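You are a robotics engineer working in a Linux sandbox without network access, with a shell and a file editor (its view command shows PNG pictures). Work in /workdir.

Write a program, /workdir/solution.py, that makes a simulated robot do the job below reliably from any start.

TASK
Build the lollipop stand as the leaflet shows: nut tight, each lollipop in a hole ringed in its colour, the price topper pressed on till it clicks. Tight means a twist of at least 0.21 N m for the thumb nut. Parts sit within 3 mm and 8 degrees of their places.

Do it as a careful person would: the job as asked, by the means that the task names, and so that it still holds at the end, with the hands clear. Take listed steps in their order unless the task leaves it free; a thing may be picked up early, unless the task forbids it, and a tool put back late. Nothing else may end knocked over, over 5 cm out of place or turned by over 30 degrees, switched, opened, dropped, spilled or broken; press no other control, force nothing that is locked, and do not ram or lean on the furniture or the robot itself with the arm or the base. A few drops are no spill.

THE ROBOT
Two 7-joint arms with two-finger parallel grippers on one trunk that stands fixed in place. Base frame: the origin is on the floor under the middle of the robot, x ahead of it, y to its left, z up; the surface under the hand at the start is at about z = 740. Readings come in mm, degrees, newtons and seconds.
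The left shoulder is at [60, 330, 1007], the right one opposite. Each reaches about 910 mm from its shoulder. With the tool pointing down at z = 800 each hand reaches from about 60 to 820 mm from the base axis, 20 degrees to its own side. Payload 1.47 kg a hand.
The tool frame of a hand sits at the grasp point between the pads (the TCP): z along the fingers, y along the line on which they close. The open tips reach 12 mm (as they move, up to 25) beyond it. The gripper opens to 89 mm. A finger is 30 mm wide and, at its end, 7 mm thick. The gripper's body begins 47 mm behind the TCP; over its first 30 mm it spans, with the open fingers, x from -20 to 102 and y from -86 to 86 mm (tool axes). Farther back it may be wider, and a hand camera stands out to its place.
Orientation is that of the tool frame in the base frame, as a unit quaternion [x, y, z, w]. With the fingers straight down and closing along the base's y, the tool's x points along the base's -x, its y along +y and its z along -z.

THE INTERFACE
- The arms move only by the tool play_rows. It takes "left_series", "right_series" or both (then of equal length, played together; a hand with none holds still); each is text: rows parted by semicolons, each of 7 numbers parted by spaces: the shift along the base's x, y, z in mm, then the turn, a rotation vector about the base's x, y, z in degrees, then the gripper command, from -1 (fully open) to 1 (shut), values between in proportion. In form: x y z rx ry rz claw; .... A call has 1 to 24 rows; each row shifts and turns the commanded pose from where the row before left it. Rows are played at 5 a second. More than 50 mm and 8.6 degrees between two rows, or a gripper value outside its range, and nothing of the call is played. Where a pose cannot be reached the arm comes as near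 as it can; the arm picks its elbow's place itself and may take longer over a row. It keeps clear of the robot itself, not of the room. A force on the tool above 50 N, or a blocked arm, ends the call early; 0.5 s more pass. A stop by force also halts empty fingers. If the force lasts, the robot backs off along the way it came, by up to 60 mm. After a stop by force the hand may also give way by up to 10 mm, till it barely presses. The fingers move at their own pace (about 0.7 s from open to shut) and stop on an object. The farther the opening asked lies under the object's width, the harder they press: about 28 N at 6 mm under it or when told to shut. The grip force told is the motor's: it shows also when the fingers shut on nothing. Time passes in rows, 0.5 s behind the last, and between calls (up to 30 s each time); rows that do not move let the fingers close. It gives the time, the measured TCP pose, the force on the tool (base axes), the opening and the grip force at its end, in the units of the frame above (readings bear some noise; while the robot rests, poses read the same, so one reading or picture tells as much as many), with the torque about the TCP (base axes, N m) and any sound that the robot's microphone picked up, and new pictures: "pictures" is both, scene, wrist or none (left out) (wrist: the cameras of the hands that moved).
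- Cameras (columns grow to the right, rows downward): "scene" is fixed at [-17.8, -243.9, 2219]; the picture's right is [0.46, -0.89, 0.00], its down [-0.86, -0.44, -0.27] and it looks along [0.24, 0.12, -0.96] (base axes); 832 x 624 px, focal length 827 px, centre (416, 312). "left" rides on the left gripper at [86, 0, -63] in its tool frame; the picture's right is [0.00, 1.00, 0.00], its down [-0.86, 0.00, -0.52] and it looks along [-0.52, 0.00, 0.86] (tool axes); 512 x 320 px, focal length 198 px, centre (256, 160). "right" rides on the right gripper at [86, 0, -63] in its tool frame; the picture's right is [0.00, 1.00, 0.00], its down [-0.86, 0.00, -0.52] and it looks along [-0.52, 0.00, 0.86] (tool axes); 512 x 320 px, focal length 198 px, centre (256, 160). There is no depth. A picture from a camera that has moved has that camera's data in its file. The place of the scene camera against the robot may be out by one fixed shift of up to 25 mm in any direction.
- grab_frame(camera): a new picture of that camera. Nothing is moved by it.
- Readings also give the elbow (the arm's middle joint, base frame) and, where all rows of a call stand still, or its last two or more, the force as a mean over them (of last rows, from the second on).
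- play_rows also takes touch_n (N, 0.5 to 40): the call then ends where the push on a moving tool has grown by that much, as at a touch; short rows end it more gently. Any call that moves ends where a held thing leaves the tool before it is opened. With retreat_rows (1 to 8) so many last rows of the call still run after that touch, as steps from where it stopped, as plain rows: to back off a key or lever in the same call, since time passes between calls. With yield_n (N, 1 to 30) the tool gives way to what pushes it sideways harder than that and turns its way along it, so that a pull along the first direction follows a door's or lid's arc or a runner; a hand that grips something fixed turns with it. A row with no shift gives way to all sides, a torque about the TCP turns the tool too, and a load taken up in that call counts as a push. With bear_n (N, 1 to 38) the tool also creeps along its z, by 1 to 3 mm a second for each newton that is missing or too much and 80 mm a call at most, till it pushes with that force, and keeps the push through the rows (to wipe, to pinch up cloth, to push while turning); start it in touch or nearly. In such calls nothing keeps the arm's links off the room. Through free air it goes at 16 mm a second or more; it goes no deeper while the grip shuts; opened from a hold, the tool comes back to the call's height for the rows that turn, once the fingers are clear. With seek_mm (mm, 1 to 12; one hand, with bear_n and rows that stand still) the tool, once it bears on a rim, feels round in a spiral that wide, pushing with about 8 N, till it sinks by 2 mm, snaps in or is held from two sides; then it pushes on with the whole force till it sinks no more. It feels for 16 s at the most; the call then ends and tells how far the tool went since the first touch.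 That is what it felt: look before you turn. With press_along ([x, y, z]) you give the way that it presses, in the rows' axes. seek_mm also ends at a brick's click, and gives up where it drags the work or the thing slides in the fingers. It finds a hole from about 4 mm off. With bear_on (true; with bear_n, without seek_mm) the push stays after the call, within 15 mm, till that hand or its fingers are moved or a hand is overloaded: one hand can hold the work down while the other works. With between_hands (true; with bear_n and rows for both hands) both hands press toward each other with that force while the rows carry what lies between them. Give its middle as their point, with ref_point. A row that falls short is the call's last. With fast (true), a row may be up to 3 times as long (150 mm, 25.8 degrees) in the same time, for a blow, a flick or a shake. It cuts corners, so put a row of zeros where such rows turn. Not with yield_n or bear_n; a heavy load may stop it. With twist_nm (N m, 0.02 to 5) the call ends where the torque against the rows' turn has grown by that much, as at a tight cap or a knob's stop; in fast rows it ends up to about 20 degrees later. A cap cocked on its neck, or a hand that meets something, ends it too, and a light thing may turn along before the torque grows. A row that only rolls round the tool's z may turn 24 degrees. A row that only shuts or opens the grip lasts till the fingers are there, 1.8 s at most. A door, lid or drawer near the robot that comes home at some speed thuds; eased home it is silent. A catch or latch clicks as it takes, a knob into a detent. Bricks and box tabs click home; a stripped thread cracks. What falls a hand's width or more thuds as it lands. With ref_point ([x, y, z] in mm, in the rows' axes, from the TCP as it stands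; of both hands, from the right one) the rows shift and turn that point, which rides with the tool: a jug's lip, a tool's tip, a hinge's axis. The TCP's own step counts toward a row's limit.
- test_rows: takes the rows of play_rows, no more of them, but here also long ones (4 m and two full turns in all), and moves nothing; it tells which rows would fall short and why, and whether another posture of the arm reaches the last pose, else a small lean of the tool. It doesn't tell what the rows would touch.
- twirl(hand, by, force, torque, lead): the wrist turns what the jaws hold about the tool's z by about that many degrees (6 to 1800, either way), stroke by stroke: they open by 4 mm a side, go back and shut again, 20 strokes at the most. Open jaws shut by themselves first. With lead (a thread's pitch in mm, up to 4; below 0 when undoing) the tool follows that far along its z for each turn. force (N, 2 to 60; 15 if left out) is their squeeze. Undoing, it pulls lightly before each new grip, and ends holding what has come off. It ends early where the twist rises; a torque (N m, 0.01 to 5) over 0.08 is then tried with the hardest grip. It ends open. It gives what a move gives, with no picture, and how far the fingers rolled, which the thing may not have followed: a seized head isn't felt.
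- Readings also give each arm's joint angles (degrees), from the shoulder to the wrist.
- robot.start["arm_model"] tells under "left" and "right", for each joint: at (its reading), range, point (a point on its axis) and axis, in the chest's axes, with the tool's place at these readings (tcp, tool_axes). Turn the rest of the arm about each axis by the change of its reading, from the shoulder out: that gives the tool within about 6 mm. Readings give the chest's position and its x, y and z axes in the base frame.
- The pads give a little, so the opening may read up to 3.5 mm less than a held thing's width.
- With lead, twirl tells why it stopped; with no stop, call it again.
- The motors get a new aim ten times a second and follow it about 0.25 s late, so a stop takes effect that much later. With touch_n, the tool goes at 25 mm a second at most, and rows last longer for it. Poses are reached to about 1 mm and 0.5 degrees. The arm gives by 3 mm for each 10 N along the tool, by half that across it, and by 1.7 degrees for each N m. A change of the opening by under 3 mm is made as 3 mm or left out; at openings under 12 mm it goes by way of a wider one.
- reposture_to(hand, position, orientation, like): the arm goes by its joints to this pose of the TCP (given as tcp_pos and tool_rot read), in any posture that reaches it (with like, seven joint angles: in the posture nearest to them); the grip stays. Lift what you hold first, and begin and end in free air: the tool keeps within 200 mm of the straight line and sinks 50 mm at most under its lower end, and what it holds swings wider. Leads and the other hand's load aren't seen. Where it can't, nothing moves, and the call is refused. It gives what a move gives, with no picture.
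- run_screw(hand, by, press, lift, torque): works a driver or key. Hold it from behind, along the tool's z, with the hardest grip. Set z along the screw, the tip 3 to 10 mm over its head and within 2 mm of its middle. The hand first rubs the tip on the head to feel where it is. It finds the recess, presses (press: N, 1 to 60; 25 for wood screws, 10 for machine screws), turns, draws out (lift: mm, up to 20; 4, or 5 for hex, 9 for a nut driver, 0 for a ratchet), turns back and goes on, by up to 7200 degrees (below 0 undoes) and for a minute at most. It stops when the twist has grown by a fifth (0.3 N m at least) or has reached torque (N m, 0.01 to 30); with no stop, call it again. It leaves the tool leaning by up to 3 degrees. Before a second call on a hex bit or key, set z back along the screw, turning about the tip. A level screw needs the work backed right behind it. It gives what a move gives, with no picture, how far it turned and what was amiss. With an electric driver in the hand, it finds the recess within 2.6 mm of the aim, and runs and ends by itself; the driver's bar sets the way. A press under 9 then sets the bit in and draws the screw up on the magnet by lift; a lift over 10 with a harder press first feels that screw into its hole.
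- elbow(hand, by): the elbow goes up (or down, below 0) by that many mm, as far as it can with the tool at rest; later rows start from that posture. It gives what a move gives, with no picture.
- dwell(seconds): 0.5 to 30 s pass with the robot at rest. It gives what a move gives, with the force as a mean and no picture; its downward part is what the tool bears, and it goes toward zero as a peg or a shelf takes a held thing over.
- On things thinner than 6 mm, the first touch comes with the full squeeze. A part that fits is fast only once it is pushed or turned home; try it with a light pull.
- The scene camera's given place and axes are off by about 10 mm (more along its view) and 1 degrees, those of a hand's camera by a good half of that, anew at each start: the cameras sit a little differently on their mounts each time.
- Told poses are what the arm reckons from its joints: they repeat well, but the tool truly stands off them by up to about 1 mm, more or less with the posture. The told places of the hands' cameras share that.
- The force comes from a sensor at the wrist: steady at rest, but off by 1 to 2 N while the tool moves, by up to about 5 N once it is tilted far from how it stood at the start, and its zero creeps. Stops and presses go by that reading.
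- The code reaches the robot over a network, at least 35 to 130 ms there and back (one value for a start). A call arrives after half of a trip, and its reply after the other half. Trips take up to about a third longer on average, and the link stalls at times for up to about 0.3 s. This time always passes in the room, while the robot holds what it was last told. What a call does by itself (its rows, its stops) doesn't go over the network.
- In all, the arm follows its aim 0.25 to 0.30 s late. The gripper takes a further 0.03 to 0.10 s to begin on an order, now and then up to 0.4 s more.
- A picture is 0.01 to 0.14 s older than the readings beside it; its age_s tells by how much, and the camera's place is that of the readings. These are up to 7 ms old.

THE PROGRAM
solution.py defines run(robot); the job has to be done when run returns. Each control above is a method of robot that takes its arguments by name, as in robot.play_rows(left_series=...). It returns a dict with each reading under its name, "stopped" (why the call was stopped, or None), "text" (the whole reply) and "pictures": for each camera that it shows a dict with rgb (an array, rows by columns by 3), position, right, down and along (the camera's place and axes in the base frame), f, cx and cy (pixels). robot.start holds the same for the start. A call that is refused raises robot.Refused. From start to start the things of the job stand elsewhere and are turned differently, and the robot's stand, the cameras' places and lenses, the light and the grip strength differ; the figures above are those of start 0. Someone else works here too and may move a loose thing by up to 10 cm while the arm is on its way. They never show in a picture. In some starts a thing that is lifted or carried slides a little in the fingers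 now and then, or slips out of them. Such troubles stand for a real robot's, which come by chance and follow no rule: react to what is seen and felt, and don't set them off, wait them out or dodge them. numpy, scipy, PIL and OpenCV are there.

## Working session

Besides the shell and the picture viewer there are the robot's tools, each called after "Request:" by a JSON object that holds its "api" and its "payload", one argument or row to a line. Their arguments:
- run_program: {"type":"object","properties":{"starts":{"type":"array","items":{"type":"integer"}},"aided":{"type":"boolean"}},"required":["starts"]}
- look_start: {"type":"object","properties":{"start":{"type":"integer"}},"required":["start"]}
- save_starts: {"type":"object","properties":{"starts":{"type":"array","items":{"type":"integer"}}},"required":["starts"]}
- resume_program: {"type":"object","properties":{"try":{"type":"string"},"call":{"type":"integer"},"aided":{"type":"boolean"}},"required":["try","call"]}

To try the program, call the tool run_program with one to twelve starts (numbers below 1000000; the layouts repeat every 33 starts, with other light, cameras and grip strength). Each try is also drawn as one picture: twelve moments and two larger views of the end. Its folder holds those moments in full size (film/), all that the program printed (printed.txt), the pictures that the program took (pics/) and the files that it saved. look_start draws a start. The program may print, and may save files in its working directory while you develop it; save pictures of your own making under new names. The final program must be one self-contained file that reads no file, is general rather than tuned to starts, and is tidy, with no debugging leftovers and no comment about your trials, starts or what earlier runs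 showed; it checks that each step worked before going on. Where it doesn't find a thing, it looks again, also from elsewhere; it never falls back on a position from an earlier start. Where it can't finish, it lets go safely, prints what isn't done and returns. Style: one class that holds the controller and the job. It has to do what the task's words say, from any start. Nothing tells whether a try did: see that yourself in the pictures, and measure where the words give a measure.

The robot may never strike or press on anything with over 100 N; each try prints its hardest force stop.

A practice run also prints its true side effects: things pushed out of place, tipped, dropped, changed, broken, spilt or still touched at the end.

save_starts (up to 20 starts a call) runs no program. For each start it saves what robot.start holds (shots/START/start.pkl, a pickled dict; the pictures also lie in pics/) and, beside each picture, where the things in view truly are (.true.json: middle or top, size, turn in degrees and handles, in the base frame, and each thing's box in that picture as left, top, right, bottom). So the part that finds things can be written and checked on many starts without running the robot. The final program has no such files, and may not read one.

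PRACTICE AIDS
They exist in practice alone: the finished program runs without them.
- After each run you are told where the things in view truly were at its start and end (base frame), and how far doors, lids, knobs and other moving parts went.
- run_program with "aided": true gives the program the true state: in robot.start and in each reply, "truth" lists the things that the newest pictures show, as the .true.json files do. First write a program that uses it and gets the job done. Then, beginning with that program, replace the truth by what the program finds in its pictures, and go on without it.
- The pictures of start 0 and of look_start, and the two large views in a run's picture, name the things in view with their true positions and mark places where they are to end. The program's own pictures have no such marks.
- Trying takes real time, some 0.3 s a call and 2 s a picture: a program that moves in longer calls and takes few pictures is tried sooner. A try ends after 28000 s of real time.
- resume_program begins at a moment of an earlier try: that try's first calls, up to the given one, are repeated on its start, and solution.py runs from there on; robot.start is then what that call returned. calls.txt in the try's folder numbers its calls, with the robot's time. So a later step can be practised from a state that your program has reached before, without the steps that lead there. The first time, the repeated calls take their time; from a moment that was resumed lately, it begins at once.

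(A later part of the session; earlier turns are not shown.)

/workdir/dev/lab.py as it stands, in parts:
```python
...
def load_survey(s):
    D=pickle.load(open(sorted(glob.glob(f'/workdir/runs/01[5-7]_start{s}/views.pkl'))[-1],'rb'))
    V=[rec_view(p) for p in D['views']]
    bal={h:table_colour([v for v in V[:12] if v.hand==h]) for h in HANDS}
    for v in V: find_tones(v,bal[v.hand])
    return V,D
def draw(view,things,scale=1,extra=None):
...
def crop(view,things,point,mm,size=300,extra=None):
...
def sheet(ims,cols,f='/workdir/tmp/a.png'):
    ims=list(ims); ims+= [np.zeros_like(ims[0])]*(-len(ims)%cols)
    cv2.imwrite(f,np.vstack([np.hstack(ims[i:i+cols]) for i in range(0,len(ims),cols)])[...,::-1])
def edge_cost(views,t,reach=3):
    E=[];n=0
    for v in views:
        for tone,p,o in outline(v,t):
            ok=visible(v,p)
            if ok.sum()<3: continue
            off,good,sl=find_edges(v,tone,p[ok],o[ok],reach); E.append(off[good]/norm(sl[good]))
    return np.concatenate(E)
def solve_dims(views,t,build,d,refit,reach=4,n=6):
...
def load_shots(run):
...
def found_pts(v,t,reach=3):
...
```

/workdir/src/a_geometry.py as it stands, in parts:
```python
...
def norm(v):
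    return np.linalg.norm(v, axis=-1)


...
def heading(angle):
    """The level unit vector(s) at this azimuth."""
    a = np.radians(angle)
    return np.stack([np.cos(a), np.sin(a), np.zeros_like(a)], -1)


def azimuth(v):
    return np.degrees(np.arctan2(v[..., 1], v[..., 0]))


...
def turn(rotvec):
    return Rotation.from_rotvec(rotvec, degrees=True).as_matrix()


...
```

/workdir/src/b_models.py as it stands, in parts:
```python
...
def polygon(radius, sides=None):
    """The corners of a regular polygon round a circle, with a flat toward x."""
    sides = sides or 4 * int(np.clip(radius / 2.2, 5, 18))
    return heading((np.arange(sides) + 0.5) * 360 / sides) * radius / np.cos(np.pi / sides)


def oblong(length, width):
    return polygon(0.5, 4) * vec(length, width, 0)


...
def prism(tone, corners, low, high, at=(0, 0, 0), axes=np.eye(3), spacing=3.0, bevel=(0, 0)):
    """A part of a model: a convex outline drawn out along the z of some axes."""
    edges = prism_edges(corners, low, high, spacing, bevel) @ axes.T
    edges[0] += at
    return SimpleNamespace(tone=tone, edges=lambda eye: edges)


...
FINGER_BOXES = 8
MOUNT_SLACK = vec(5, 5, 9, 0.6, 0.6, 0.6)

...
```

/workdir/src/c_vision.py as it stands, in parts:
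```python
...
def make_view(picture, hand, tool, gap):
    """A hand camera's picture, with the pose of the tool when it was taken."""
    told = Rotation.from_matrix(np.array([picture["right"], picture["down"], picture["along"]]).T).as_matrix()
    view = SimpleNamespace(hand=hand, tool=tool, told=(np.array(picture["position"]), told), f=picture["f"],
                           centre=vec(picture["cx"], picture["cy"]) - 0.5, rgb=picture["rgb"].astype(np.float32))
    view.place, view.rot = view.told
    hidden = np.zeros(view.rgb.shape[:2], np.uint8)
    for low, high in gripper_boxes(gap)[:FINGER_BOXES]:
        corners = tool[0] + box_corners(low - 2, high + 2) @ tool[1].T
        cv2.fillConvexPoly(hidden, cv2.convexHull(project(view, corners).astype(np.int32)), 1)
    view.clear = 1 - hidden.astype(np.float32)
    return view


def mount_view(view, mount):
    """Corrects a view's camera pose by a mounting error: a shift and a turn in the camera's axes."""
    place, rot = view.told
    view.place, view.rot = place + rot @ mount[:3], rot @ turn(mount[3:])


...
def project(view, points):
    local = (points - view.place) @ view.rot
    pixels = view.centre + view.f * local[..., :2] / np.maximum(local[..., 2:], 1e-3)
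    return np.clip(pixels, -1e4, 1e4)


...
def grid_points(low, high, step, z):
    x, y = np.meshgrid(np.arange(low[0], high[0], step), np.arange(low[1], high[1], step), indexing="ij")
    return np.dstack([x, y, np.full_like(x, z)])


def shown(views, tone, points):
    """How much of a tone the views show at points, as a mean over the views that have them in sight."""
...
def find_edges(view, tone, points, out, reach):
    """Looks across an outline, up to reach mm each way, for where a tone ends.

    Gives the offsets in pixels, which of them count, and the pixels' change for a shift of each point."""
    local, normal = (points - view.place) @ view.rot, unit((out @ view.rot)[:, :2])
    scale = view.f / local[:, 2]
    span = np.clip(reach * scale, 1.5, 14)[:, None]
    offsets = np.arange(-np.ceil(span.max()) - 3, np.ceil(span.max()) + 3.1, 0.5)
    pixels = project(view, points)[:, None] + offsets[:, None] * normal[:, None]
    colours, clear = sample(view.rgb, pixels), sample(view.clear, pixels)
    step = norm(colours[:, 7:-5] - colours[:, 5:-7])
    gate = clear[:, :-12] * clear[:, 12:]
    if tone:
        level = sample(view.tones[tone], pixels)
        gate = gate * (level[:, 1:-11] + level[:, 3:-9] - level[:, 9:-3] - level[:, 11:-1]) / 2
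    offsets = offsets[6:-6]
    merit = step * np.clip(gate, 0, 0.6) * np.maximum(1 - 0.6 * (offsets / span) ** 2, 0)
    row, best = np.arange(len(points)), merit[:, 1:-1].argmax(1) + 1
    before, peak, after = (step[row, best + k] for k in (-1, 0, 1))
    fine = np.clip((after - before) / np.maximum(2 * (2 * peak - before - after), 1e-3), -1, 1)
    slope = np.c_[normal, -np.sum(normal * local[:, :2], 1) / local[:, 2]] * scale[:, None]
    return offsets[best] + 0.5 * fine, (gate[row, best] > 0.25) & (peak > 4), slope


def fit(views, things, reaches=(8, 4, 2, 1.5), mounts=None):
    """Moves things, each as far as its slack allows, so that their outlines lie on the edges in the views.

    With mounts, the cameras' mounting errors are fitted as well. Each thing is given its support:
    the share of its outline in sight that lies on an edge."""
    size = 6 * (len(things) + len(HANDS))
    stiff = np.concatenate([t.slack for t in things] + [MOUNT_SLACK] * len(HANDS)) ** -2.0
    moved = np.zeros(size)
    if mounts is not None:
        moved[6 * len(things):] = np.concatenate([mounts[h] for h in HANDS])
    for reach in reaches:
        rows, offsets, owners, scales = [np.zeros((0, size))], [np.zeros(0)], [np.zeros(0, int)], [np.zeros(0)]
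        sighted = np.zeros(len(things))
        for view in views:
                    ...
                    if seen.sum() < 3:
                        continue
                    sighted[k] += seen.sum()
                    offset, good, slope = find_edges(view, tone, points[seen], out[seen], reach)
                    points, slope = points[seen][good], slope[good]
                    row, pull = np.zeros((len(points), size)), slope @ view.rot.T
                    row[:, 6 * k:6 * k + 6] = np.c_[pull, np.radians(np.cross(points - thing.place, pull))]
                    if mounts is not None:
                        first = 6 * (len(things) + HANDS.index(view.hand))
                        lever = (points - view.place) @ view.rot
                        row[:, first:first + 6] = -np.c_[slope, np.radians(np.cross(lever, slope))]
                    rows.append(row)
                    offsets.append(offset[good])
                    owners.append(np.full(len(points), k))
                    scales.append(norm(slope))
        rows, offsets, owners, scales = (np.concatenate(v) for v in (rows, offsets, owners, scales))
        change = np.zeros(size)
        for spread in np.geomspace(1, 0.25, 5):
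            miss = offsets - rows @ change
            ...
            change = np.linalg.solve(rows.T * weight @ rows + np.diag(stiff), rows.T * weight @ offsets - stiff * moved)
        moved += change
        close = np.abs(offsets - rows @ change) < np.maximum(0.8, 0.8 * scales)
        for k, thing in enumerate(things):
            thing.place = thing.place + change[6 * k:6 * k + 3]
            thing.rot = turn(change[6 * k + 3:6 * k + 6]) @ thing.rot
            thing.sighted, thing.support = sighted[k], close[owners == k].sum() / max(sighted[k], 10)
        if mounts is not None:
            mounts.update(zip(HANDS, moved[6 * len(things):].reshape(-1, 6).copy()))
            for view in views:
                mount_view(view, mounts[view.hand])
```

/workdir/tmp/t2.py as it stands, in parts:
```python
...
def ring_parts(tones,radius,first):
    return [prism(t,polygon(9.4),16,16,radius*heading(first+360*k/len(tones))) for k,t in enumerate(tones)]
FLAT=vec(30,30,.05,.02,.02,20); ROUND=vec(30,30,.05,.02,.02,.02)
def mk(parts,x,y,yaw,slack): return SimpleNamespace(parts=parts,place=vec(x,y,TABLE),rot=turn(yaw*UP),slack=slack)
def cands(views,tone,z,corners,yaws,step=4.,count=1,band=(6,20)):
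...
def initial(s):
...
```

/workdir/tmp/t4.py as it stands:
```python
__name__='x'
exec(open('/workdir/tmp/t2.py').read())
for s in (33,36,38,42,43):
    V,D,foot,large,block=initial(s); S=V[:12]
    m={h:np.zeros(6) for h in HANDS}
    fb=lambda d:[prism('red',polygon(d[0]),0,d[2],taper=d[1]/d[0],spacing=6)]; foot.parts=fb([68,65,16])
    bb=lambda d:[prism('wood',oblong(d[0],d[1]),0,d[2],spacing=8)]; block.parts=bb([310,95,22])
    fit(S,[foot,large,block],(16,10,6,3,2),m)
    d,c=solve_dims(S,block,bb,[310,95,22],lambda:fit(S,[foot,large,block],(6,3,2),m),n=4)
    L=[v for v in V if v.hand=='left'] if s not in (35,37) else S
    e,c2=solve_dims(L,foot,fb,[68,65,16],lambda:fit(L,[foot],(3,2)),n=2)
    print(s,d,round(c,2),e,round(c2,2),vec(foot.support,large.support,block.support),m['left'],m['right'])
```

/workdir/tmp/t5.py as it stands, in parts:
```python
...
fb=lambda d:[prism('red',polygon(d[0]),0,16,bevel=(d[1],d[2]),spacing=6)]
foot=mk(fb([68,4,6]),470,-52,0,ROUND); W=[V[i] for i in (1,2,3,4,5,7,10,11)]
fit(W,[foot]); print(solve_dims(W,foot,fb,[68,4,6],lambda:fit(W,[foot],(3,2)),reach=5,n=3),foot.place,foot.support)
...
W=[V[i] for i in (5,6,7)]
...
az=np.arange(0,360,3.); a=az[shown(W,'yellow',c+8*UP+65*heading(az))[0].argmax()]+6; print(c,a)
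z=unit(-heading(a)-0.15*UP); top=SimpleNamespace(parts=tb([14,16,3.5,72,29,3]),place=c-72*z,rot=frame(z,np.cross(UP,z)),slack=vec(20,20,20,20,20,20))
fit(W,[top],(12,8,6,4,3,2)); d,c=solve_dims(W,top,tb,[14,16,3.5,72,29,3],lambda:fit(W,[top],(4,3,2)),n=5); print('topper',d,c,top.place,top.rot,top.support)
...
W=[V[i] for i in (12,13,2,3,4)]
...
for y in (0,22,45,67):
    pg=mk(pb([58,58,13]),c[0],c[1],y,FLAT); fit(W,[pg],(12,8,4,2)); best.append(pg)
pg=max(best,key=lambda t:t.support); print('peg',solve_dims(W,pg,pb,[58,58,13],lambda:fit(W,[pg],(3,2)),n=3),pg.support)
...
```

View /workdir/tmp/a.png

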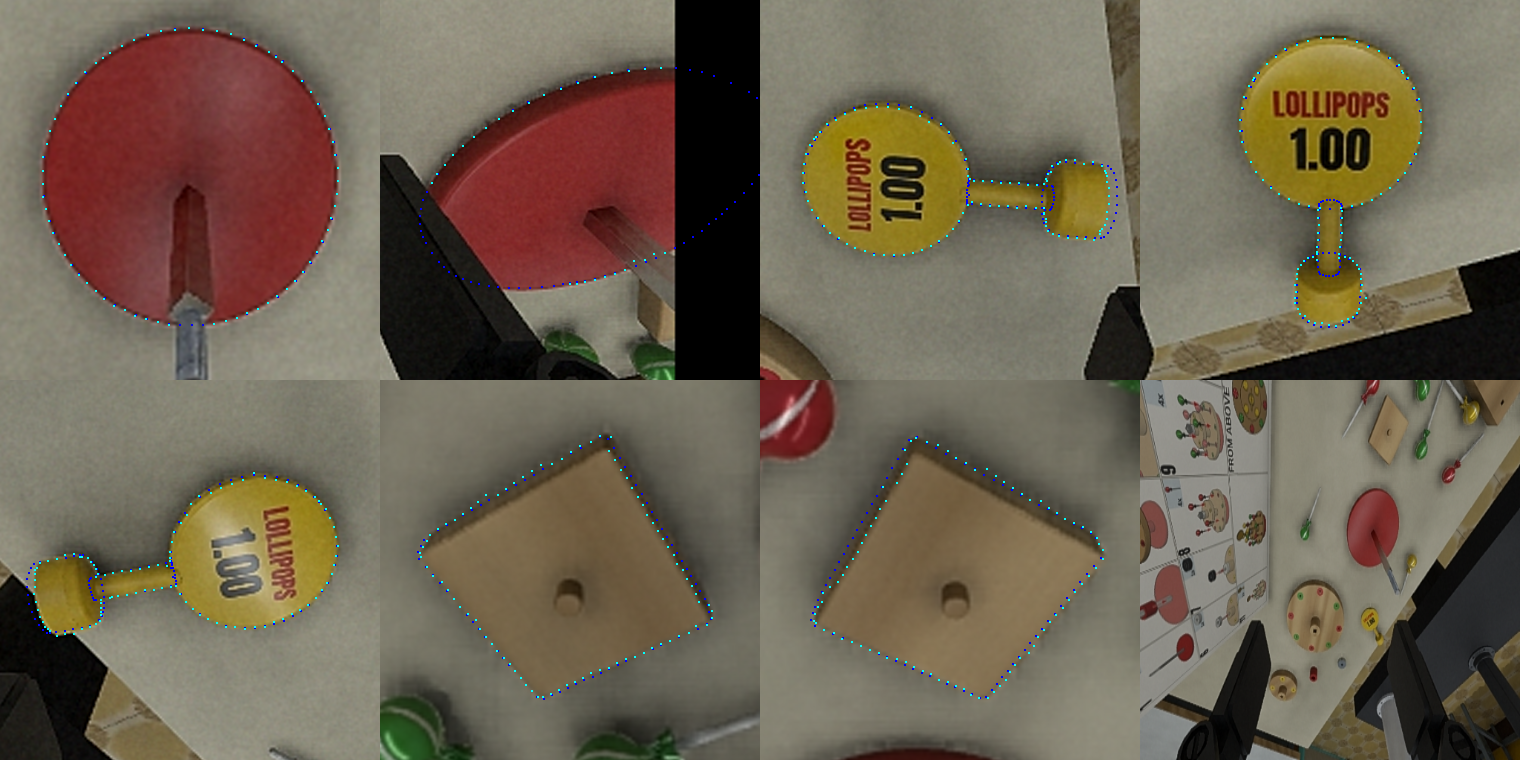

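```bash
cd /workdir && python3 - <<'EOF'
s=open('src/c_vision.py').read()
s=s.replace("merit = step * np.clip(gate, 0, 0.6) * np.maximum(1 - 0.6 * (offsets / span) ** 2, 0)","merit = np.sqrt(step) * np.clip(gate, 0, 0.8) ** 2 * np.maximum(1 - 0.6 * (offsets / span) ** 2, 0)")
open('src/c_vision.py','w').write(s)
s=open('tmp/t5.py').read()
s=s.replace('[14,16,3.5,72,29,3]','[12,14,4,70,28,4.5]').replace('c-72*z','c-70*z').replace('[58,58,13]','[56,56,12]').replace('[68,4,6]','[68,14,7]')
open('tmp/t5.py','w').write(s)
s=open('tmp/t4.py').read()
s=s.replace("fb=lambda d:[prism('red',polygon(d[0]),0,d[2],taper=d[1]/d[0],spacing=6)]; foot.parts=fb([68,65,16])","fb=lambda d:[prism('red',polygon(d[0]),0,d[2],bevel=(d[1],d[1]),spacing=6)]; foot.parts=fb([68,1,9])").replace('[68,65,16]','[68,1,9]')
open('tmp/t4.py','w').write(s)
EOF
python3 tmp/t5.py; python3 tmp/t4.py
python3 - <<'EOF'
TABLE=740.
exec(open('/workdir/dev/lab.py').read())
V,D=load_survey(39); W,_=load_survey(40); X=load_shots('008')
sheet([draw(v,[],1.5) for v in (V[10],V[11],W[10],X[17])],2)
EOF
```

```text
(array([67.9 , 17.58,  8.44]), np.float64(0.2543867529898779)) [469.44 -51.3  739.96] 0.9447115384615384
[348. 112. 745.] 156.0
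topper [12.88 13.25  3.98 69.95 28.44  3.69] 0.19448081573297246 [286.97 135.91 752.27] [[ 0.38  0.09  0.92]
 [ 0.92 -0.07 -0.37]
 [ 0.04  0.99 -0.11]] 0.7724867724867724
peg (array([59.22, 58.44, 10.68]), np.float64(0.5020865961031235)) 0.7849462365591398
33 [309.7   94.62  23.69] 0.65 [67.83  1.89  9.63] 1.42 [0.46 0.77 0.85] [-5.73 -3.83 -9.54  0.03  0.25  0.49] [ 1.3  -2.68 -5.77  0.63 -0.09  0.09]
36 [310.44  95.53  22.42] 0.53 [67.48  2.35  9.81] 1.45 [0.4  0.82 0.88] [ 5.69  0.96 -1.26  0.12  0.76  0.08] [-1.58 -0.16 18.02 -0.04  0.27 -0.32]
38 [309.26  94.82  23.34] 0.26 [67.78  2.17  9.08] 1.43 [0.55 0.84 0.96] [ 3.66  0.39  2.77 -0.05  0.39  0.43] [ 2.25 -0.21  0.72 -0.54  0.37 -0.04]
42 [309.66  96.27  21.55] 0.51 [67.85  2.51  9.01] 1.22 [0.6  0.83 0.93] [ 3.82  2.09 -2.92  0.27  0.11 -0.06] [ 2.56  2.31 24.61 -0.41 -0.17 -0.47]
43 [309.02  94.64  23.37] 0.26 [68.81  4.01  6.61] 0.7 [0.78 0.8  0.95] [-0.22  0.12  1.78 -0.7   0.12 -0.19] [-0.06 -5.38  1.43  0.29  0.72 -0.06]
```

View /workdir/tmp/a.png

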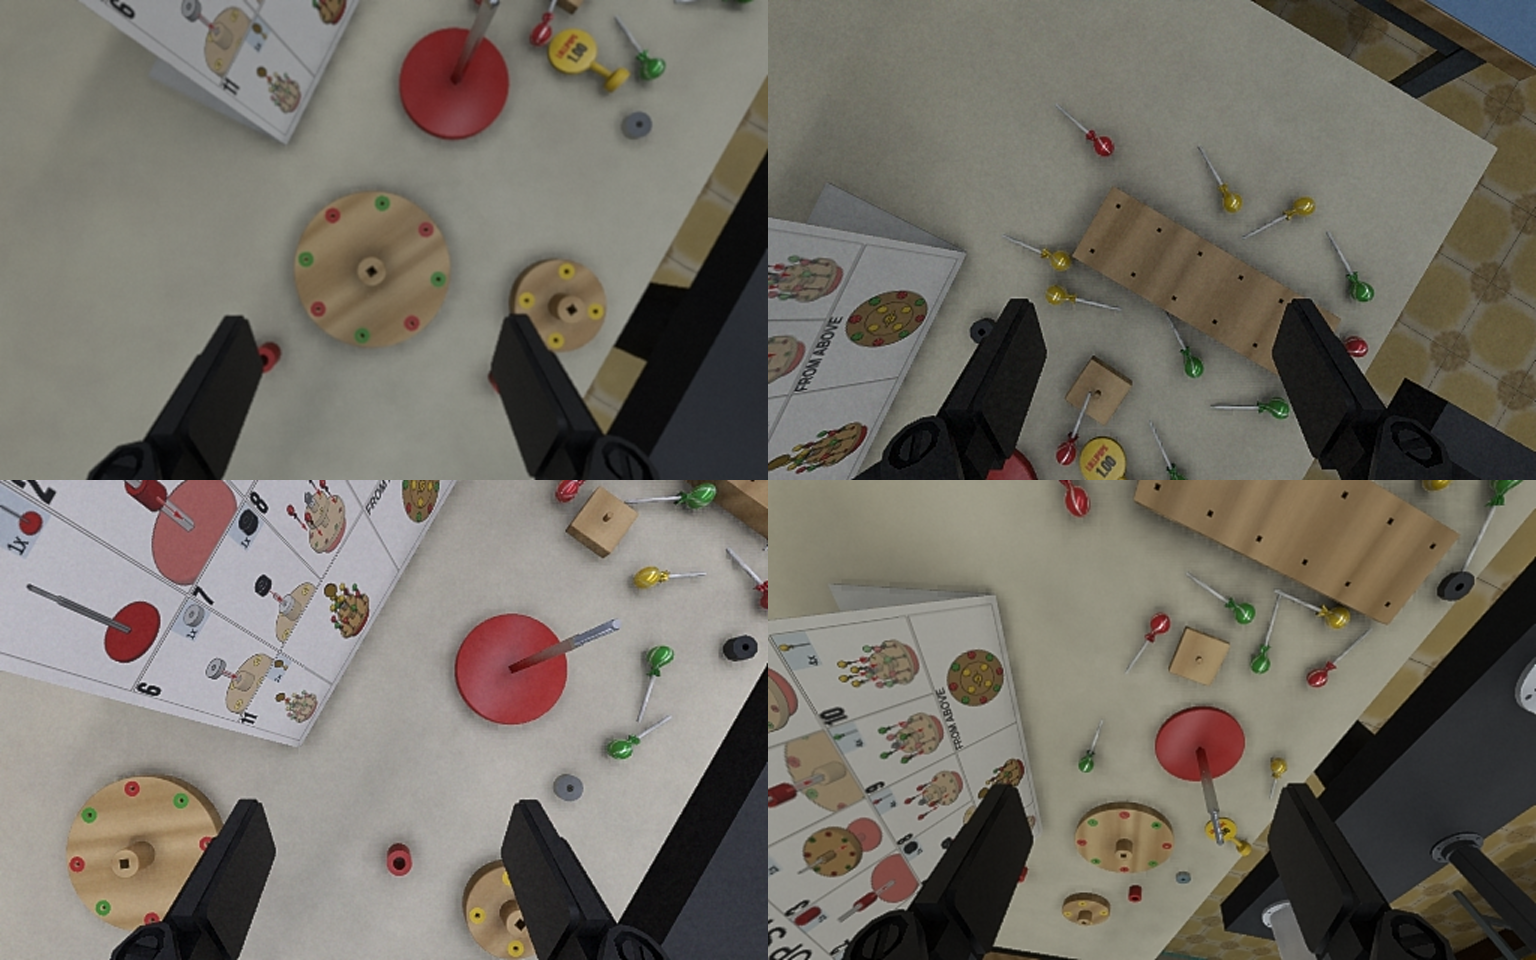

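```bash
cd /workdir && cat > tmp/t6.py <<'EOF'
__name__='x'
exec(open('/workdir/tmp/t2.py').read())
import copy
ims=[]
for s in (33,36,42):
    V,D,foot,large,block=initial(s); S=V[:12]
    m={h:np.zeros(6) for h in HANDS}
    foot.parts=[prism('red',polygon(68),0,9,bevel=(2,2),spacing=6)]; block.parts=[prism('wood',oblong(309.5,95),0,23,spacing=8)]
    fit(S,[foot,large,block],(16,10,6,3,2,2),m)
    for v in V[12:]: mount_view(v,m['left'])
    for k,v in enumerate(V):
        o=[]
        for t in (foot,large,block):
            c=copy.copy(t); c.slack=vec(30,30,30,.02,.02,.02); fit([v],[c],(5,3,2))
            o.append('%s %.2f %3d'%(c.place-t.place,c.support,c.sighted) if c.sighted>40 else '')
        print(s,k,v.hand[0],'%-34s|%-34s|%-34s'%tuple(o))
    ims+=[crop(V[k],[foot],foot.place,90,380,found_pts(V[k],foot,5)) for k in (0,10,12,15)]
sheet(ims,4)
EOF
python3 tmp/t6.py
```

```text
33 0 l [-0.04  0.18 -0.58] 0.97  58      |[-0.46 -0.12  1.2 ] 0.93 376      |                                  
33 1 r                                   |                                  |[-0.18 -0.01  0.85] 0.96 108      
33 2 l                                   |[0.32 0.49 1.21] 0.93 298         |                                  
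33 3 r [-0.21  0.19 -0.55] 0.97  74      |                                  |[-0.27 -1.5  -0.71] 0.86 108      
33 4 l                                   |[ 1.28 11.77 13.34] 0.84  81      |                                  
33 5 r [ 0.07 -1.42 -1.36] 1.00  72      |[ 0.49 -6.82  6.55] 0.79 283      |[ 0.54 -0.88 -0.08] 0.87  47      
33 6 l                                   |[1.7  5.76 5.09] 0.80 275         |                                  
33 7 r [ 0.26 -0.15 -1.41] 0.98  60      |[ 2.02 -5.22  5.65] 0.76 203      |[0.99 0.26 0.5 ] 0.92  98         
33 8 l [1.27 2.16 2.57] 1.00  48         |[0.06 0.54 1.25] 0.90 386         |                                  
33 9 r [-0.5   0.87 -1.78] 1.00  53      |                                  |[-1.1  -1.76 -3.18] 0.88  98      
33 10 l [-0.66 -0.25 -0.49] 0.97  74      |[ 0.14 -0.28  1.59] 0.91 366      |                                  
33 11 r                                   |                                  |[-0.12  0.13  0.31] 0.92  92      
33 12 l [ 0.36  1.97 -0.79] 0.96  74      |[-2.93 -5.77  4.59] 0.85 253      |                                  
33 13 l [-0.71  2.46 -1.  ] 0.96  74      |[-1.95 -5.6   3.84] 0.81 386      |                                  
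33 14 l [-2.21 -0.26 -1.14] 0.96  74      |[-0.31 -4.07  2.43] 0.76 273      |[1.73 3.6  2.61] 0.93  76         
33 15 l [-1.73 -0.96 -0.91] 0.97  74      |[-1.06 -2.02  0.95] 0.84 152      |[0.16 1.15 0.47] 0.93  74         
36 0 l [-0.18 -0.86 -0.98] 0.89  56      |[-0.33 -0.07  0.72] 0.90 386      |                                  
36 1 r                                   |                                  |[-0.19 -0.21  0.15] 0.63 108      
36 2 l                                   |[-0.12  0.05  0.21] 0.86 310      |                                  
36 3 r [ 0.45  0.7  -1.21] 0.98  41      |                                  |[-0.07  0.03  0.46] 0.91 100      
36 4 l                                   |[-2.05  3.65  3.77] 0.87 111      |                                  
36 5 r [ 0.69  0.43 -1.16] 0.96  74      |[-1.99 -5.08  6.14] 0.76 160      |[-0.29  0.79  0.72] 0.89  46      
36 6 l                                   |[-0.13  7.53  7.03] 0.82 184      |                                  
36 7 r [-0.    0.28 -1.29] 1.00  72      |[ 0.51 -5.9   7.26] 0.88 121      |[0.6  0.81 0.8 ] 0.95  66         
36 8 l                                   |[0.04 0.52 1.01] 0.93 386         |                                  
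36 9 r [ 0.46 -0.15  1.1 ] 1.00  42      |                                  |[0.36 0.3  0.55] 0.97 108         
36 10 l [-0.49 -1.22 -1.2 ] 0.99  74      |[-0.24 -0.4   0.95] 0.90 376      |                                  
36 11 r                                   |                                  |[ 2.56  2.47 -7.77] 0.90  97      
36 12 l [ 1.25  1.52 -0.79] 0.95  74      |[-0.33 -3.92  3.14] 0.69 353      |                                  
36 13 l [ 0.11  2.06 -1.06] 0.97  74      |[-0.17 -2.58  1.85] 0.83 353      |                                  
36 14 l [-2.45 -0.79 -0.78] 0.97  74      |[-1.25 -1.04  0.06] 0.75 265      |[-2.01  1.06  2.4 ] 0.98  61      
36 15 l [-1.98 -1.79 -0.54] 0.96  74      |[-0.95 -1.72  1.61] 0.87 157      |[-1.61 -3.87 -0.92] 0.78  69      
42 0 l [ 0.04 -0.46 -0.3 ] 0.97  74      |[ 0.26 -6.93  6.64] 0.78 239      |                                  
42 1 r                                   |                                  |[ 0.36  0.31 -0.29] 0.99  76      
42 2 l [ 0.02 -0.6  -1.56] 0.97  60      |[-0.23 -0.92  3.1 ] 0.92 386      |                                  
42 3 r                                   |                                  |[-0.21  0.94 -1.2 ] 0.56 108      
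42 4 l                                   |[-0.02  0.62  1.32] 0.90 376      |                                  
42 5 r                                   |                                  |[0.04 0.46 0.18] 0.94  95         
42 6 l [-0.05 -0.39 -0.96] 1.00  54      |[0.18 0.41 1.51] 0.95 386         |                                  
42 7 r                                   |                                  |[-0.48 -0.16 -0.46] 0.95 108      
42 8 l [-0.13 -0.56 -1.59] 0.97  74      |[ 0.42 -0.49  1.7 ] 0.95 386      |                                  
42 9 r                                   |                                  |[ 0.3   3.3  -7.44] 0.99  74      
42 10 l [-0.01  0.15 -0.81] 0.97  74      |[ 1.06 -5.25  4.41] 0.81 187      |[-0.37 -0.58 -0.51] 0.99  86      
42 11 r                                   |                                  |                                  
42 12 l [ 0.95  1.9  -0.19] 0.97  74      |[ 0.84 -3.82  3.49] 0.82 367      |                                  
42 13 l [-0.24  2.14 -0.24] 0.96  74      |[ 1.66 -4.38  3.93] 0.81 326      |                                  
42 14 l [-1.98 -1.46 -0.47] 0.96  74      |[ 1.6  -4.34  4.94] 0.75 211      |[-3.11 -3.26 -2.03] 0.95  63      
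42 15 l [-1.21 -2.38 -0.51] 0.97  74      |[-0.11 -3.02  2.95] 0.82 109      |[-0.29  0.28 -0.23] 0.94  81      
```

View /workdir/tmp/a.png

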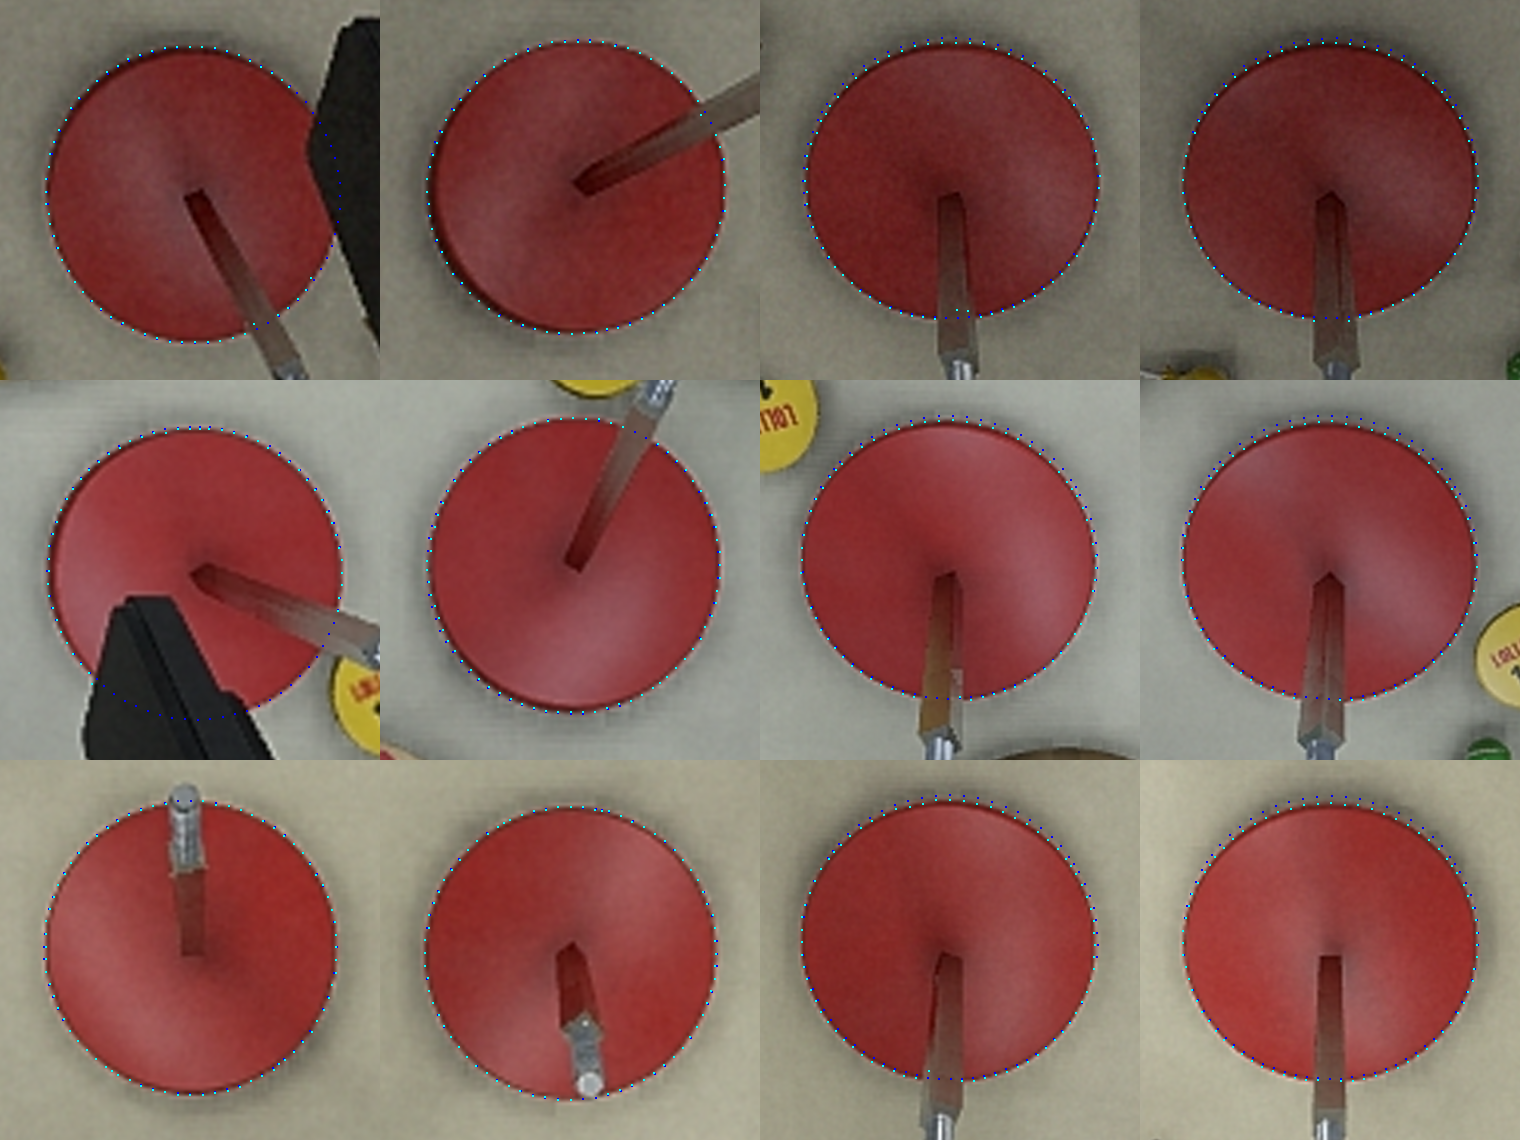

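```bash
cd /workdir && python3 - <<'EOF'
s=open('src/c_vision.py').read()
s=s.replace("    view.place, view.rot = view.told\n    hidden","    mount_view(view, np.zeros(len(MOUNT_SLACK)))\n    hidden")
s=s.replace('''a shift and a turn in the camera's axes."""
    place, rot = view.told
    view.place, view.rot = place + rot @ mount[:3], rot @ turn(mount[3:])''','''a shift and a turn in the camera's axes."""
    place, rot = view.told
    view.place, view.rot, view.lens = place + rot @ mount[:3], rot @ turn(mount[3:6]), mount[6:]''')
s=s.replace('''    pixels = view.centre + view.f * local[..., :2] / np.maximum(local[..., 2:], 1e-3)
    return np.clip(pixels, -1e4, 1e4)''','''    slant = np.clip(local[..., :2] / np.maximum(local[..., 2:], 1e-3), -50, 50)
    spread = np.minimum(np.sum(slant ** 2, -1, keepdims=True), 2.6)
    return view.centre + view.f * slant * (1 + view.lens[0] + view.lens[1] * spread)''')
s=s.replace("size = 6 * (len(things) + len(HANDS))","size = 6 * len(things) + 8 * len(HANDS)")
s=s.replace('''first = 6 * (len(things) + HANDS.index(view.hand))''','''first = 6 * len(things) + 8 * HANDS.index(view.hand)''')
s=s.replace('''row[:, first:first + 6] = -np.c_[slope, np.radians(np.cross(lever, slope))]''','''outward = np.sum(slope[:, :2] * lever[:, :2], 1)
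                        row[:, first:first + 8] = np.c_[-slope, -np.radians(np.cross(lever, slope)), outward,
                                                        outward * (norm(lever[:, :2]) / lever[:, 2]) ** 2]''')
s=s.replace("moved[6 * len(things):].reshape(-1, 6)","moved[6 * len(things):].reshape(-1, 8)")
open('src/c_vision.py','w').write(s)
s=open('src/b_models.py').read()
s=s.replace("MOUNT_SLACK = vec(5, 5, 9, 0.6, 0.6, 0.6)","MOUNT_SLACK = vec(5, 5, 12, 0.6, 0.6, 0.6, 0.03, 0.03)")
open('src/b_models.py','w').write(s)
s=open('dev/lab.py').read()
s=s.replace(".589]",".589,0,0]").replace(".275]",".275,0,0]")
open('dev/lab.py','w').write(s)
EOF
cat > tmp/t6.py <<'EOF'
__name__='x'
exec(open('/workdir/tmp/t2.py').read())
np.set_printoptions(precision=3)
for s in (33,34,36,38,39,40,41,42,43):
  for sl in ((1e-5,1e-5),(.03,1e-5),(1e-5,.03),(.03,.03)):
    MOUNT_SLACK[6:]=sl
    V,D,foot,large,block=initial(s); S=V[:12]
    m={h:np.zeros(8) for h in HANDS}
    foot.parts=[prism('red',polygon(68),0,9,bevel=(2,2),spacing=6)]; block.parts=[prism('wood',oblong(309.5,95),0,23,spacing=8)]
    fit(S,[foot,large,block],(16,10,6,3,2,2),m)
    fit(V,[foot,large,block],(6,4,3,2,2,2),m)
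    print(s,sl,vec(*[np.mean(np.log1p((edge_cost(V,t)/0.8)**2)) for t in (foot,large,block)]).round(2),m['left'][[0,1,2]].round(1),m['left'][6:],m['right'][[0,1,2]].round(1),m['right'][6:])
EOF
python3 tmp/t6.py
```

```text
33 (1e-05, 1e-05) [0.43 0.76 0.61] [ -4.3  -4.2 -10.8] [ 0. -0.] [ 1.7 -2.8 -5.4] [-0.  0.]
33 (0.03, 1e-05) [0.38 0.73 0.59] [ -5.2  -5.  -14.7] [0.013 0.   ] [ 1.7 -2.9  1.2] [-0.019  0.   ]
33 (1e-05, 0.03) [0.42 0.76 0.62] [ -4.3  -4.3 -10.7] [ 0.    -0.001] [ 1.8 -2.6 -5.7] [-0.     0.002]
33 (0.03, 0.03) [0.37 0.73 0.6 ] [ -5.2  -5.  -14.8] [0.013 0.   ] [ 1.6 -2.8  1.1] [-0.019  0.   ]
34 (1e-05, 1e-05) [0.37 0.7  0.48] [-1.9 -4.3  3.1] [ 0. -0.] [ 3.2  2.  -2.6] [-0. -0.]
34 (0.03, 1e-05) [0.33 0.68 0.51] [-2.8 -5.1 -0.8] [0.013 0.   ] [ 3.1  2.  -0.1] [-0.007 -0.   ]
34 (1e-05, 0.03) [0.36 0.7  0.47] [-1.9 -4.3  2.9] [0.    0.001] [ 3.1  2.  -2.5] [-0. -0.]
34 (0.03, 0.03) [0.3  0.68 0.5 ] [-3. -5. -2.] [0.015 0.002] [3.1 1.9 0.2] [-0.008 -0.   ]
36 (1e-05, 1e-05) [0.35 0.71 0.52] [ 7.4 -1.3 -2. ] [ 0. -0.] [-2.1 -0.4 18.3] [-0.  0.]
36 (0.03, 1e-05) [0.33 0.68 0.5 ] [ 6.9 -1.6 -5.4] [0.011 0.   ] [-2.1 -0.3 18.6] [-0.001  0.   ]
36 (1e-05, 0.03) [0.35 0.7  0.52] [ 7.3 -1.3 -1.8] [ 0.    -0.001] [-2.5 -0.3 18.1] [0.    0.001]
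36 (0.03, 0.03) [0.31 0.69 0.5 ] [ 6.9 -1.6 -6.5] [0.013 0.002] [-2.3 -0.3 17.8] [0.001 0.001]
38 (1e-05, 1e-05) [0.38 0.61 0.39] [ 4.3 -1.1  2.6] [ 0. -0.] [ 2.2 -0.   0.9] [-0. -0.]
38 (0.03, 1e-05) [0.35 0.6  0.36] [ 3.7 -1.4  0.2] [0.008 0.   ] [2.3 0.1 3.2] [-0.007 -0.   ]
38 (1e-05, 0.03) [0.38 0.61 0.39] [ 4.2 -1.2  2.8] [ 0.    -0.001] [ 2.2 -0.1  1.1] [-0.    -0.001]
38 (0.03, 0.03) [0.33 0.6  0.37] [ 3.8 -1.4 -0.8] [0.01  0.002] [ 2.3 -0.   4.5] [-0.009 -0.001]
39 (1e-05, 1e-05) [0.36 0.77 0.31] [ 1.1 -3.1  0.2] [0. 0.] [-3.1  1.9  1.1] [-0. -0.]
39 (0.03, 1e-05) [0.32 0.76 0.32] [ 0.1 -4.1 -4.4] [0.015 0.   ] [-3.   2.1  6.1] [-0.015 -0.   ]
39 (1e-05, 0.03) [0.34 0.79 0.31] [ 1.1 -3.  -0.2] [0.    0.002] [-3.1  1.9  1.1] [-0. -0.]
39 (0.03, 0.03) [0.27 0.77 0.3 ] [ 0.2 -4.1 -5.9] [0.017 0.003] [-3.   2.1  6.1] [-0.014 -0.   ]
40 (1e-05, 1e-05) [0.46 0.8  0.45] [-0.4 -4.7 -1.6] [0. 0.] [-0.2 -3.3  3.8] [-0.  0.]
40 (0.03, 1e-05) [0.33 0.8  0.46] [-0.3 -5.5 -9.7] [0.023 0.   ] [-0.2 -3.3  6.8] [-0.008  0.   ]
40 (1e-05, 0.03) [0.4  0.81 0.46] [-0.4 -5.1 -2.3] [0.    0.003] [-0.5 -3.1  3.6] [-0.     0.001]
40 (0.03, 0.03) [0.34 0.79 0.46] [-0.3 -5.4 -9.6] [0.021 0.002] [-0.5 -3.2  6.1] [-0.007  0.001]
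41 (1e-05, 1e-05) [0.33 0.76 0.42] [-2.4  0.4  6. ] [ 0. -0.] [ 4.3 -0.6  5.1] [ 0. -0.]
41 (0.03, 1e-05) [0.27 0.77 0.42] [-2.5 -0.1  2. ] [ 0.012 -0.   ] [ 4.2 -0.7  4.8] [ 0.001 -0.   ]
41 (1e-05, 0.03) [0.32 0.76 0.41] [-2.5  0.4  5.9] [0. 0.] [ 4.2 -0.8  5.2] [ 0.    -0.001]
41 (0.03, 0.03) [0.27 0.76 0.41] [-2.4 -0.2  2.1] [ 0.012 -0.   ] [ 4.1 -0.9  5. ] [ 0.001 -0.001]
42 (1e-05, 1e-05) [0.45 0.81 0.48] [ 3.5 -0.5 -2.9] [ 0. -0.] [ 2.8  1.9 23.9] [0. 0.]
42 (0.03, 1e-05) [0.38 0.74 0.51] [ 3.2 -1.  -8.2] [ 0.016 -0.   ] [ 2.7  1.8 16.5] [0.022 0.   ]
42 (1e-05, 0.03) [0.47 0.81 0.46] [ 3.5 -0.7 -2.6] [ 0.    -0.001] [ 3.   2.1 23.4] [0.    0.002]
42 (0.03, 0.03) [0.4  0.74 0.48] [ 3.2 -1.1 -7.7] [ 0.015 -0.002] [ 3.   2.1 14.9] [0.025 0.003]
43 (1e-05, 1e-05) [0.35 0.73 0.34] [ 0.  -1.6  1.6] [ 0. -0.] [ 0.1 -5.3  1.6] [0. 0.]
43 (0.03, 1e-05) [0.3  0.7  0.34] [-0.3 -1.8 -2.8] [0.014 0.   ] [ 0.  -5.3 -2.2] [0.011 0.   ]
43 (1e-05, 0.03) [0.35 0.73 0.34] [ 0.  -1.6  1.6] [ 0. -0.] [ 0.2 -5.2  1.5] [0.    0.001]
43 (0.03, 0.03) [0.3  0.7  0.33] [-0.3 -1.7 -2.9] [0.014 0.001] [ 0.1 -5.2 -2.5] [0.011 0.   ]
```

```bash
cd /workdir && python3 - <<'EOF'
s=open('src/c_vision.py').read()
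s=s.replace("    mount_view(view, np.zeros(len(MOUNT_SLACK)))\n    hidden","    view.place, view.rot = view.told\n    hidden")
s=s.replace("view.place, view.rot, view.lens = place + rot @ mount[:3], rot @ turn(mount[3:6]), mount[6:]","view.place, view.rot = place + rot @ mount[:3], rot @ turn(mount[3:])")
s=s.replace('''    slant = np.clip(local[..., :2] / np.maximum(local[..., 2:], 1e-3), -50, 50)
    spread = np.minimum(np.sum(slant ** 2, -1, keepdims=True), 2.6)
    return view.centre + view.f * slant * (1 + view.lens[0] + view.lens[1] * spread)''','''    return view.centre + view.f * np.clip(local[..., :2] / np.maximum(local[..., 2:], 1e-3), -50, 50)''')
s=s.replace("size = 6 * len(things) + 8 * len(HANDS)","size = 6 * (len(things) + len(HANDS))")
s=s.replace('''first = 6 * len(things) + 8 * HANDS.index(view.hand)''','''first = 6 * (len(things) + HANDS.index(view.hand))''')
s=s.replace('''outward = np.sum(slope[:, :2] * lever[:, :2], 1)
                        row[:, first:first + 8] = np.c_[-slope, -np.radians(np.cross(lever, slope)), outward,
                                                        outward * (norm(lever[:, :2]) / lever[:, 2]) ** 2]''','''row[:, first:first + 6] = -np.c_[slope, np.radians(np.cross(lever, slope))]''')
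s=s.replace(".reshape(-1, 8)",".reshape(-1, 6)")
open('src/c_vision.py','w').write(s)
s=open('src/b_models.py').read()
s=s.replace(", 0.03, 0.03)",")")
open('src/b_models.py','w').write(s)
s=open('dev/lab.py').read()
s=s.replace(".589,0,0]",".589]").replace(".275,0,0]",".275]")
open('dev/lab.py','w').write(s)
EOF
cat > tmp/t7.py <<'EOF'
__name__='x'
exec(open('/workdir/tmp/t2.py').read())
def tb(d): return [prism(t,polygon(d[0]),d[2],d[2],d[1]*heading(45*k)) for k,t in enumerate(['red','green']*4)]
def db(d): return [prism('wood',polygon(d[0]),d[1],d[2])]
for s in (33,36,40,42):
    V,D,foot,large,block=initial(s); V=[v for v in V if v.hand=='left']
    m={h:np.zeros(6) for h in HANDS}
    large.parts=tb([9.4,80,16])+db([92,0,16]); fit(V,[large],(16,10,6,3,2,2),m)
    large.parts=tb([9.4,80,16]); fit(V,[large],(3,2,2),m)
    d,c=solve_dims(V,large,lambda d:tb([d[0],d[1],16]),[9.4,80],lambda:fit(V,[large],(3,2),m),n=3,reach=3)
    e,c2=solve_dims(V,large,db,[92,0,16],lambda:0,n=2,reach=5)
    f,c3=solve_dims(V,foot,lambda d:[prism('red',polygon(d[0]),d[1],d[2],spacing=6)],[68,0,9],lambda:fit(V,[foot],(3,2)),n=3,reach=5)
    print(s,d,round(c,2),e,round(c2,2),f,round(c3,2),m['left'])
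EOF
python3 tmp/t7.py
```

```text
33 [ 9.27 80.01] 0.17 [93.24 -2.16 15.66] 0.56 [67.35 -0.77  9.14] 0.33 [ -3.83  -3.35 -10.91   0.15  -0.1    0.62]
36 [ 9.25 80.01] 0.23 [93.02 -2.49 16.13] 0.61 [72.37 -6.41 12.75] 2.18 [ 7.16 -0.44 -2.61 -0.03  0.54  0.11]
40 [ 9.19 79.89] 0.23 [93.54 -1.57 14.82] 0.56 [67.46 -2.2   8.38] 0.8 [ 0.12 -2.43 -1.53  0.66 -0.88 -0.  ]
42 [ 9.27 80.21] 0.35 [92.95 -2.86 16.89] 0.59 [67.61  3.48  9.65] 0.88 [ 3.88  0.29 -3.86  0.09  0.09  0.04]
numpy/_core/fromnumeric.py:3860: RuntimeWarning: Mean of empty slice.
  return _methods._mean(a, axis=axis, dtype=dtype,
numpy/_core/_methods.py:144: RuntimeWarning: invalid value encountered in scalar divide
  ret = ret.dtype.type(ret / rcount)
```

```bash
cd /workdir && python3 - <<'EOF'
s=open('src/c_vision.py').read()
s=s.replace('''    row, best = np.arange(len(points)), merit[:, 1:-1].argmax(1) + 1
''','''    row, rough = np.arange(len(points)), merit.argmax(1)
    best = (step * (1 - (offsets - offsets[rough, None]) ** 2 / 9))[:, 1:-1].argmax(1) + 1
''').replace("(gate[row, best] > 0.25)","(gate[row, rough] > 0.3)")
open('src/c_vision.py','w').write(s)
EOF
python3 tmp/t7.py 2>&1 | grep -v -i warn; sed -i 's/polygon(9.4)/polygon(9.25)/' tmp/t2.py; python3 tmp/t4.py; python3 tmp/t5.py
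```

```text
  return _methods._mean(a, axis=axis, dtype=dtype,
  ret = ret.dtype.type(ret / rcount)
33 [ 9.27 80.04] 0.16 [92.92 -2.54 15.72] 0.64 [67.4  -0.36  9.05] 0.32 [ -3.84  -3.37 -10.91   0.14  -0.1    0.62]
36 [ 9.27 80.02] 0.23 [92.9  -2.4  16.18] 0.69 [72.47 -6.01 13.3 ] 2.16 [ 7.16 -0.44 -2.61 -0.04  0.54  0.11]
40 [ 9.17 79.8 ] 0.23 [93.37 -1.62 14.78] 0.65 [67.17 -2.34  9.52] 0.67 [ 0.27 -2.42 -1.39  0.65 -0.9  -0.02]
42 [ 9.24 80.16] 0.35 [92.73 -2.92 16.84] 0.66 [67.39 -0.81  9.46] 0.31 [ 3.9   0.39 -3.75  0.1   0.09  0.04]
33 [309.51  93.81  24.87] 0.81 [68.61 -0.12 10.08] 1.39 [0.19 0.74 0.82] [-5.67 -3.82 -9.65  0.04  0.23  0.51] [ 0.38 -2.66 -6.14  0.64  0.05  0.06]
36 [310.92  95.82  22.11] 0.7 [67.7   2.28  9.07] 1.49 [0.4  0.79 0.8 ] [ 6.07  0.87 -1.52  0.1   0.71  0.07] [-1.54 -0.26 18.07 -0.05  0.27 -0.32]
38 [309.4   94.97  23.1 ] 0.26 [67.74  2.16  9.7 ] 1.5 [0.6  0.81 0.95] [ 3.71  0.32  2.73 -0.05  0.38  0.43] [ 2.23 -0.12  0.82 -0.53  0.36 -0.05]
42 [309.61  95.57  21.67] 0.71 [67.87  2.7   9.18] 1.27 [0.63 0.8  0.82] [ 3.79  1.93 -3.    0.25  0.11 -0.05] [ 2.68  1.9  24.72 -0.47 -0.19 -0.47]
43 [308.96  94.8   23.3 ] 0.28 [68.7   5.21  8.36] 0.7 [0.76 0.77 0.94] [-0.22  0.06  1.74 -0.71  0.12 -0.19] [-0.06 -5.34  1.48  0.29  0.73 -0.07]
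(array([67.88, 16.76,  8.68]), np.float64(0.25032179074136557)) [469.42 -51.27 739.96] 0.9519230769230769
[348. 112. 745.] 156.0
topper [12.57 13.97  4.01 69.89 28.18  4.65] 0.222385219286847 [287.08 135.91 752.69] [[ 0.38  0.09  0.92]
 [ 0.92 -0.08 -0.37]
 [ 0.04  0.99 -0.11]] 0.7552083333333334
peg (array([58.28, 58.83, 10.77]), np.float64(0.5747689414854448)) 0.7547169811320755
```

```bash
cd /workdir && cat > tmp/t8.py <<'EOF'
__name__='x'
exec(open('/workdir/tmp/t2.py').read())
def lb(d):
    ax=turn(d[1]*EY)
    return [prism('pale',oblong(1,d[0]),0,d[3],axes=ax,spacing=12),prism('pale',oblong(d[2],d[0]),0,1,(d[2]/2,0,0),spacing=12)]
ims=[]
for s in (33,36,39,40):
    V,D,foot,large,block=initial(s); S=V[:12]
    m={h:np.zeros(6) for h in HANDS}
    foot.parts=[prism('red',polygon(67.5),0,9,spacing=6)]; block.parts=[prism('wood',oblong(310,95),0,23,spacing=8)]
    fit(S,[foot,large,block],(16,10,6,3,2,2),m)
    for v in V[12:]: mount_view(v,m['left'])
    G=grid_points(vec(500,-450),vec(1100,650),2,741); a=shown(V,'table',G)[0]; ims.append(np.dstack([(a*255).astype(np.uint8)]*3))
    c,sc=cands(S,'pale',745,oblong(140,400),np.arange(-60,61,4.)); p=vec(c[0],c[1],0)-70*heading(c[2])
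    lf=mk(lb([400,15,130,350]),p[0],p[1],c[2],FLAT); fit(V,[lf],(25,15,8,4))
    d,cc=solve_dims(V,lf,lambda d:lb([400+(d[0]-400)*4,d[1],130+(d[2]-130)*4,350]),[400,15,130],lambda:fit(V,[lf],(12,6,3)),reach=14,n=4)
    print(s,c,400+(d[0]-400)*4,d[1],130+(d[2]-130)*4,cc,lf.place,azimuth(lf.rot[:,0]),lf.support)
    ims.append(cv2.resize(draw(V[9],[lf]),(550,300)))
sheet(ims,2)
EOF
python3 tmp/t8.py
```

```text
33 (np.float64(850.0), np.float64(256.0), np.float64(-60.0)) 404.53677946174867 15.02748075238184 130.13835250279908 3.4298668862118333 [821.46 321.98 740.  ] -59.837401932307145 0.10801393728222997
36 (np.float64(886.0), np.float64(36.0), np.float64(-12.0)) 397.84696866079184 18.654847130943466 125.87414765307778 1.1381170287304514 [820.77  48.32 740.06] -13.60736678319527 0.518640350877193
39 (np.float64(838.0), np.float64(-140.0), np.float64(4.0)) 396.34608247682286 18.556867390605277 131.37561410540263 1.2858278725387908 [ 766.07 -121.84  740.05] 3.487857002220868 0.48038277511961724
40 (np.float64(742.0), np.float64(16.0), np.float64(0.0)) 389.5490880949369 21.44887344958643 147.8061404080688 1.472281628888259 [671.14  -1.11 740.03] -0.47228901824990166 0.3893129770992366
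```

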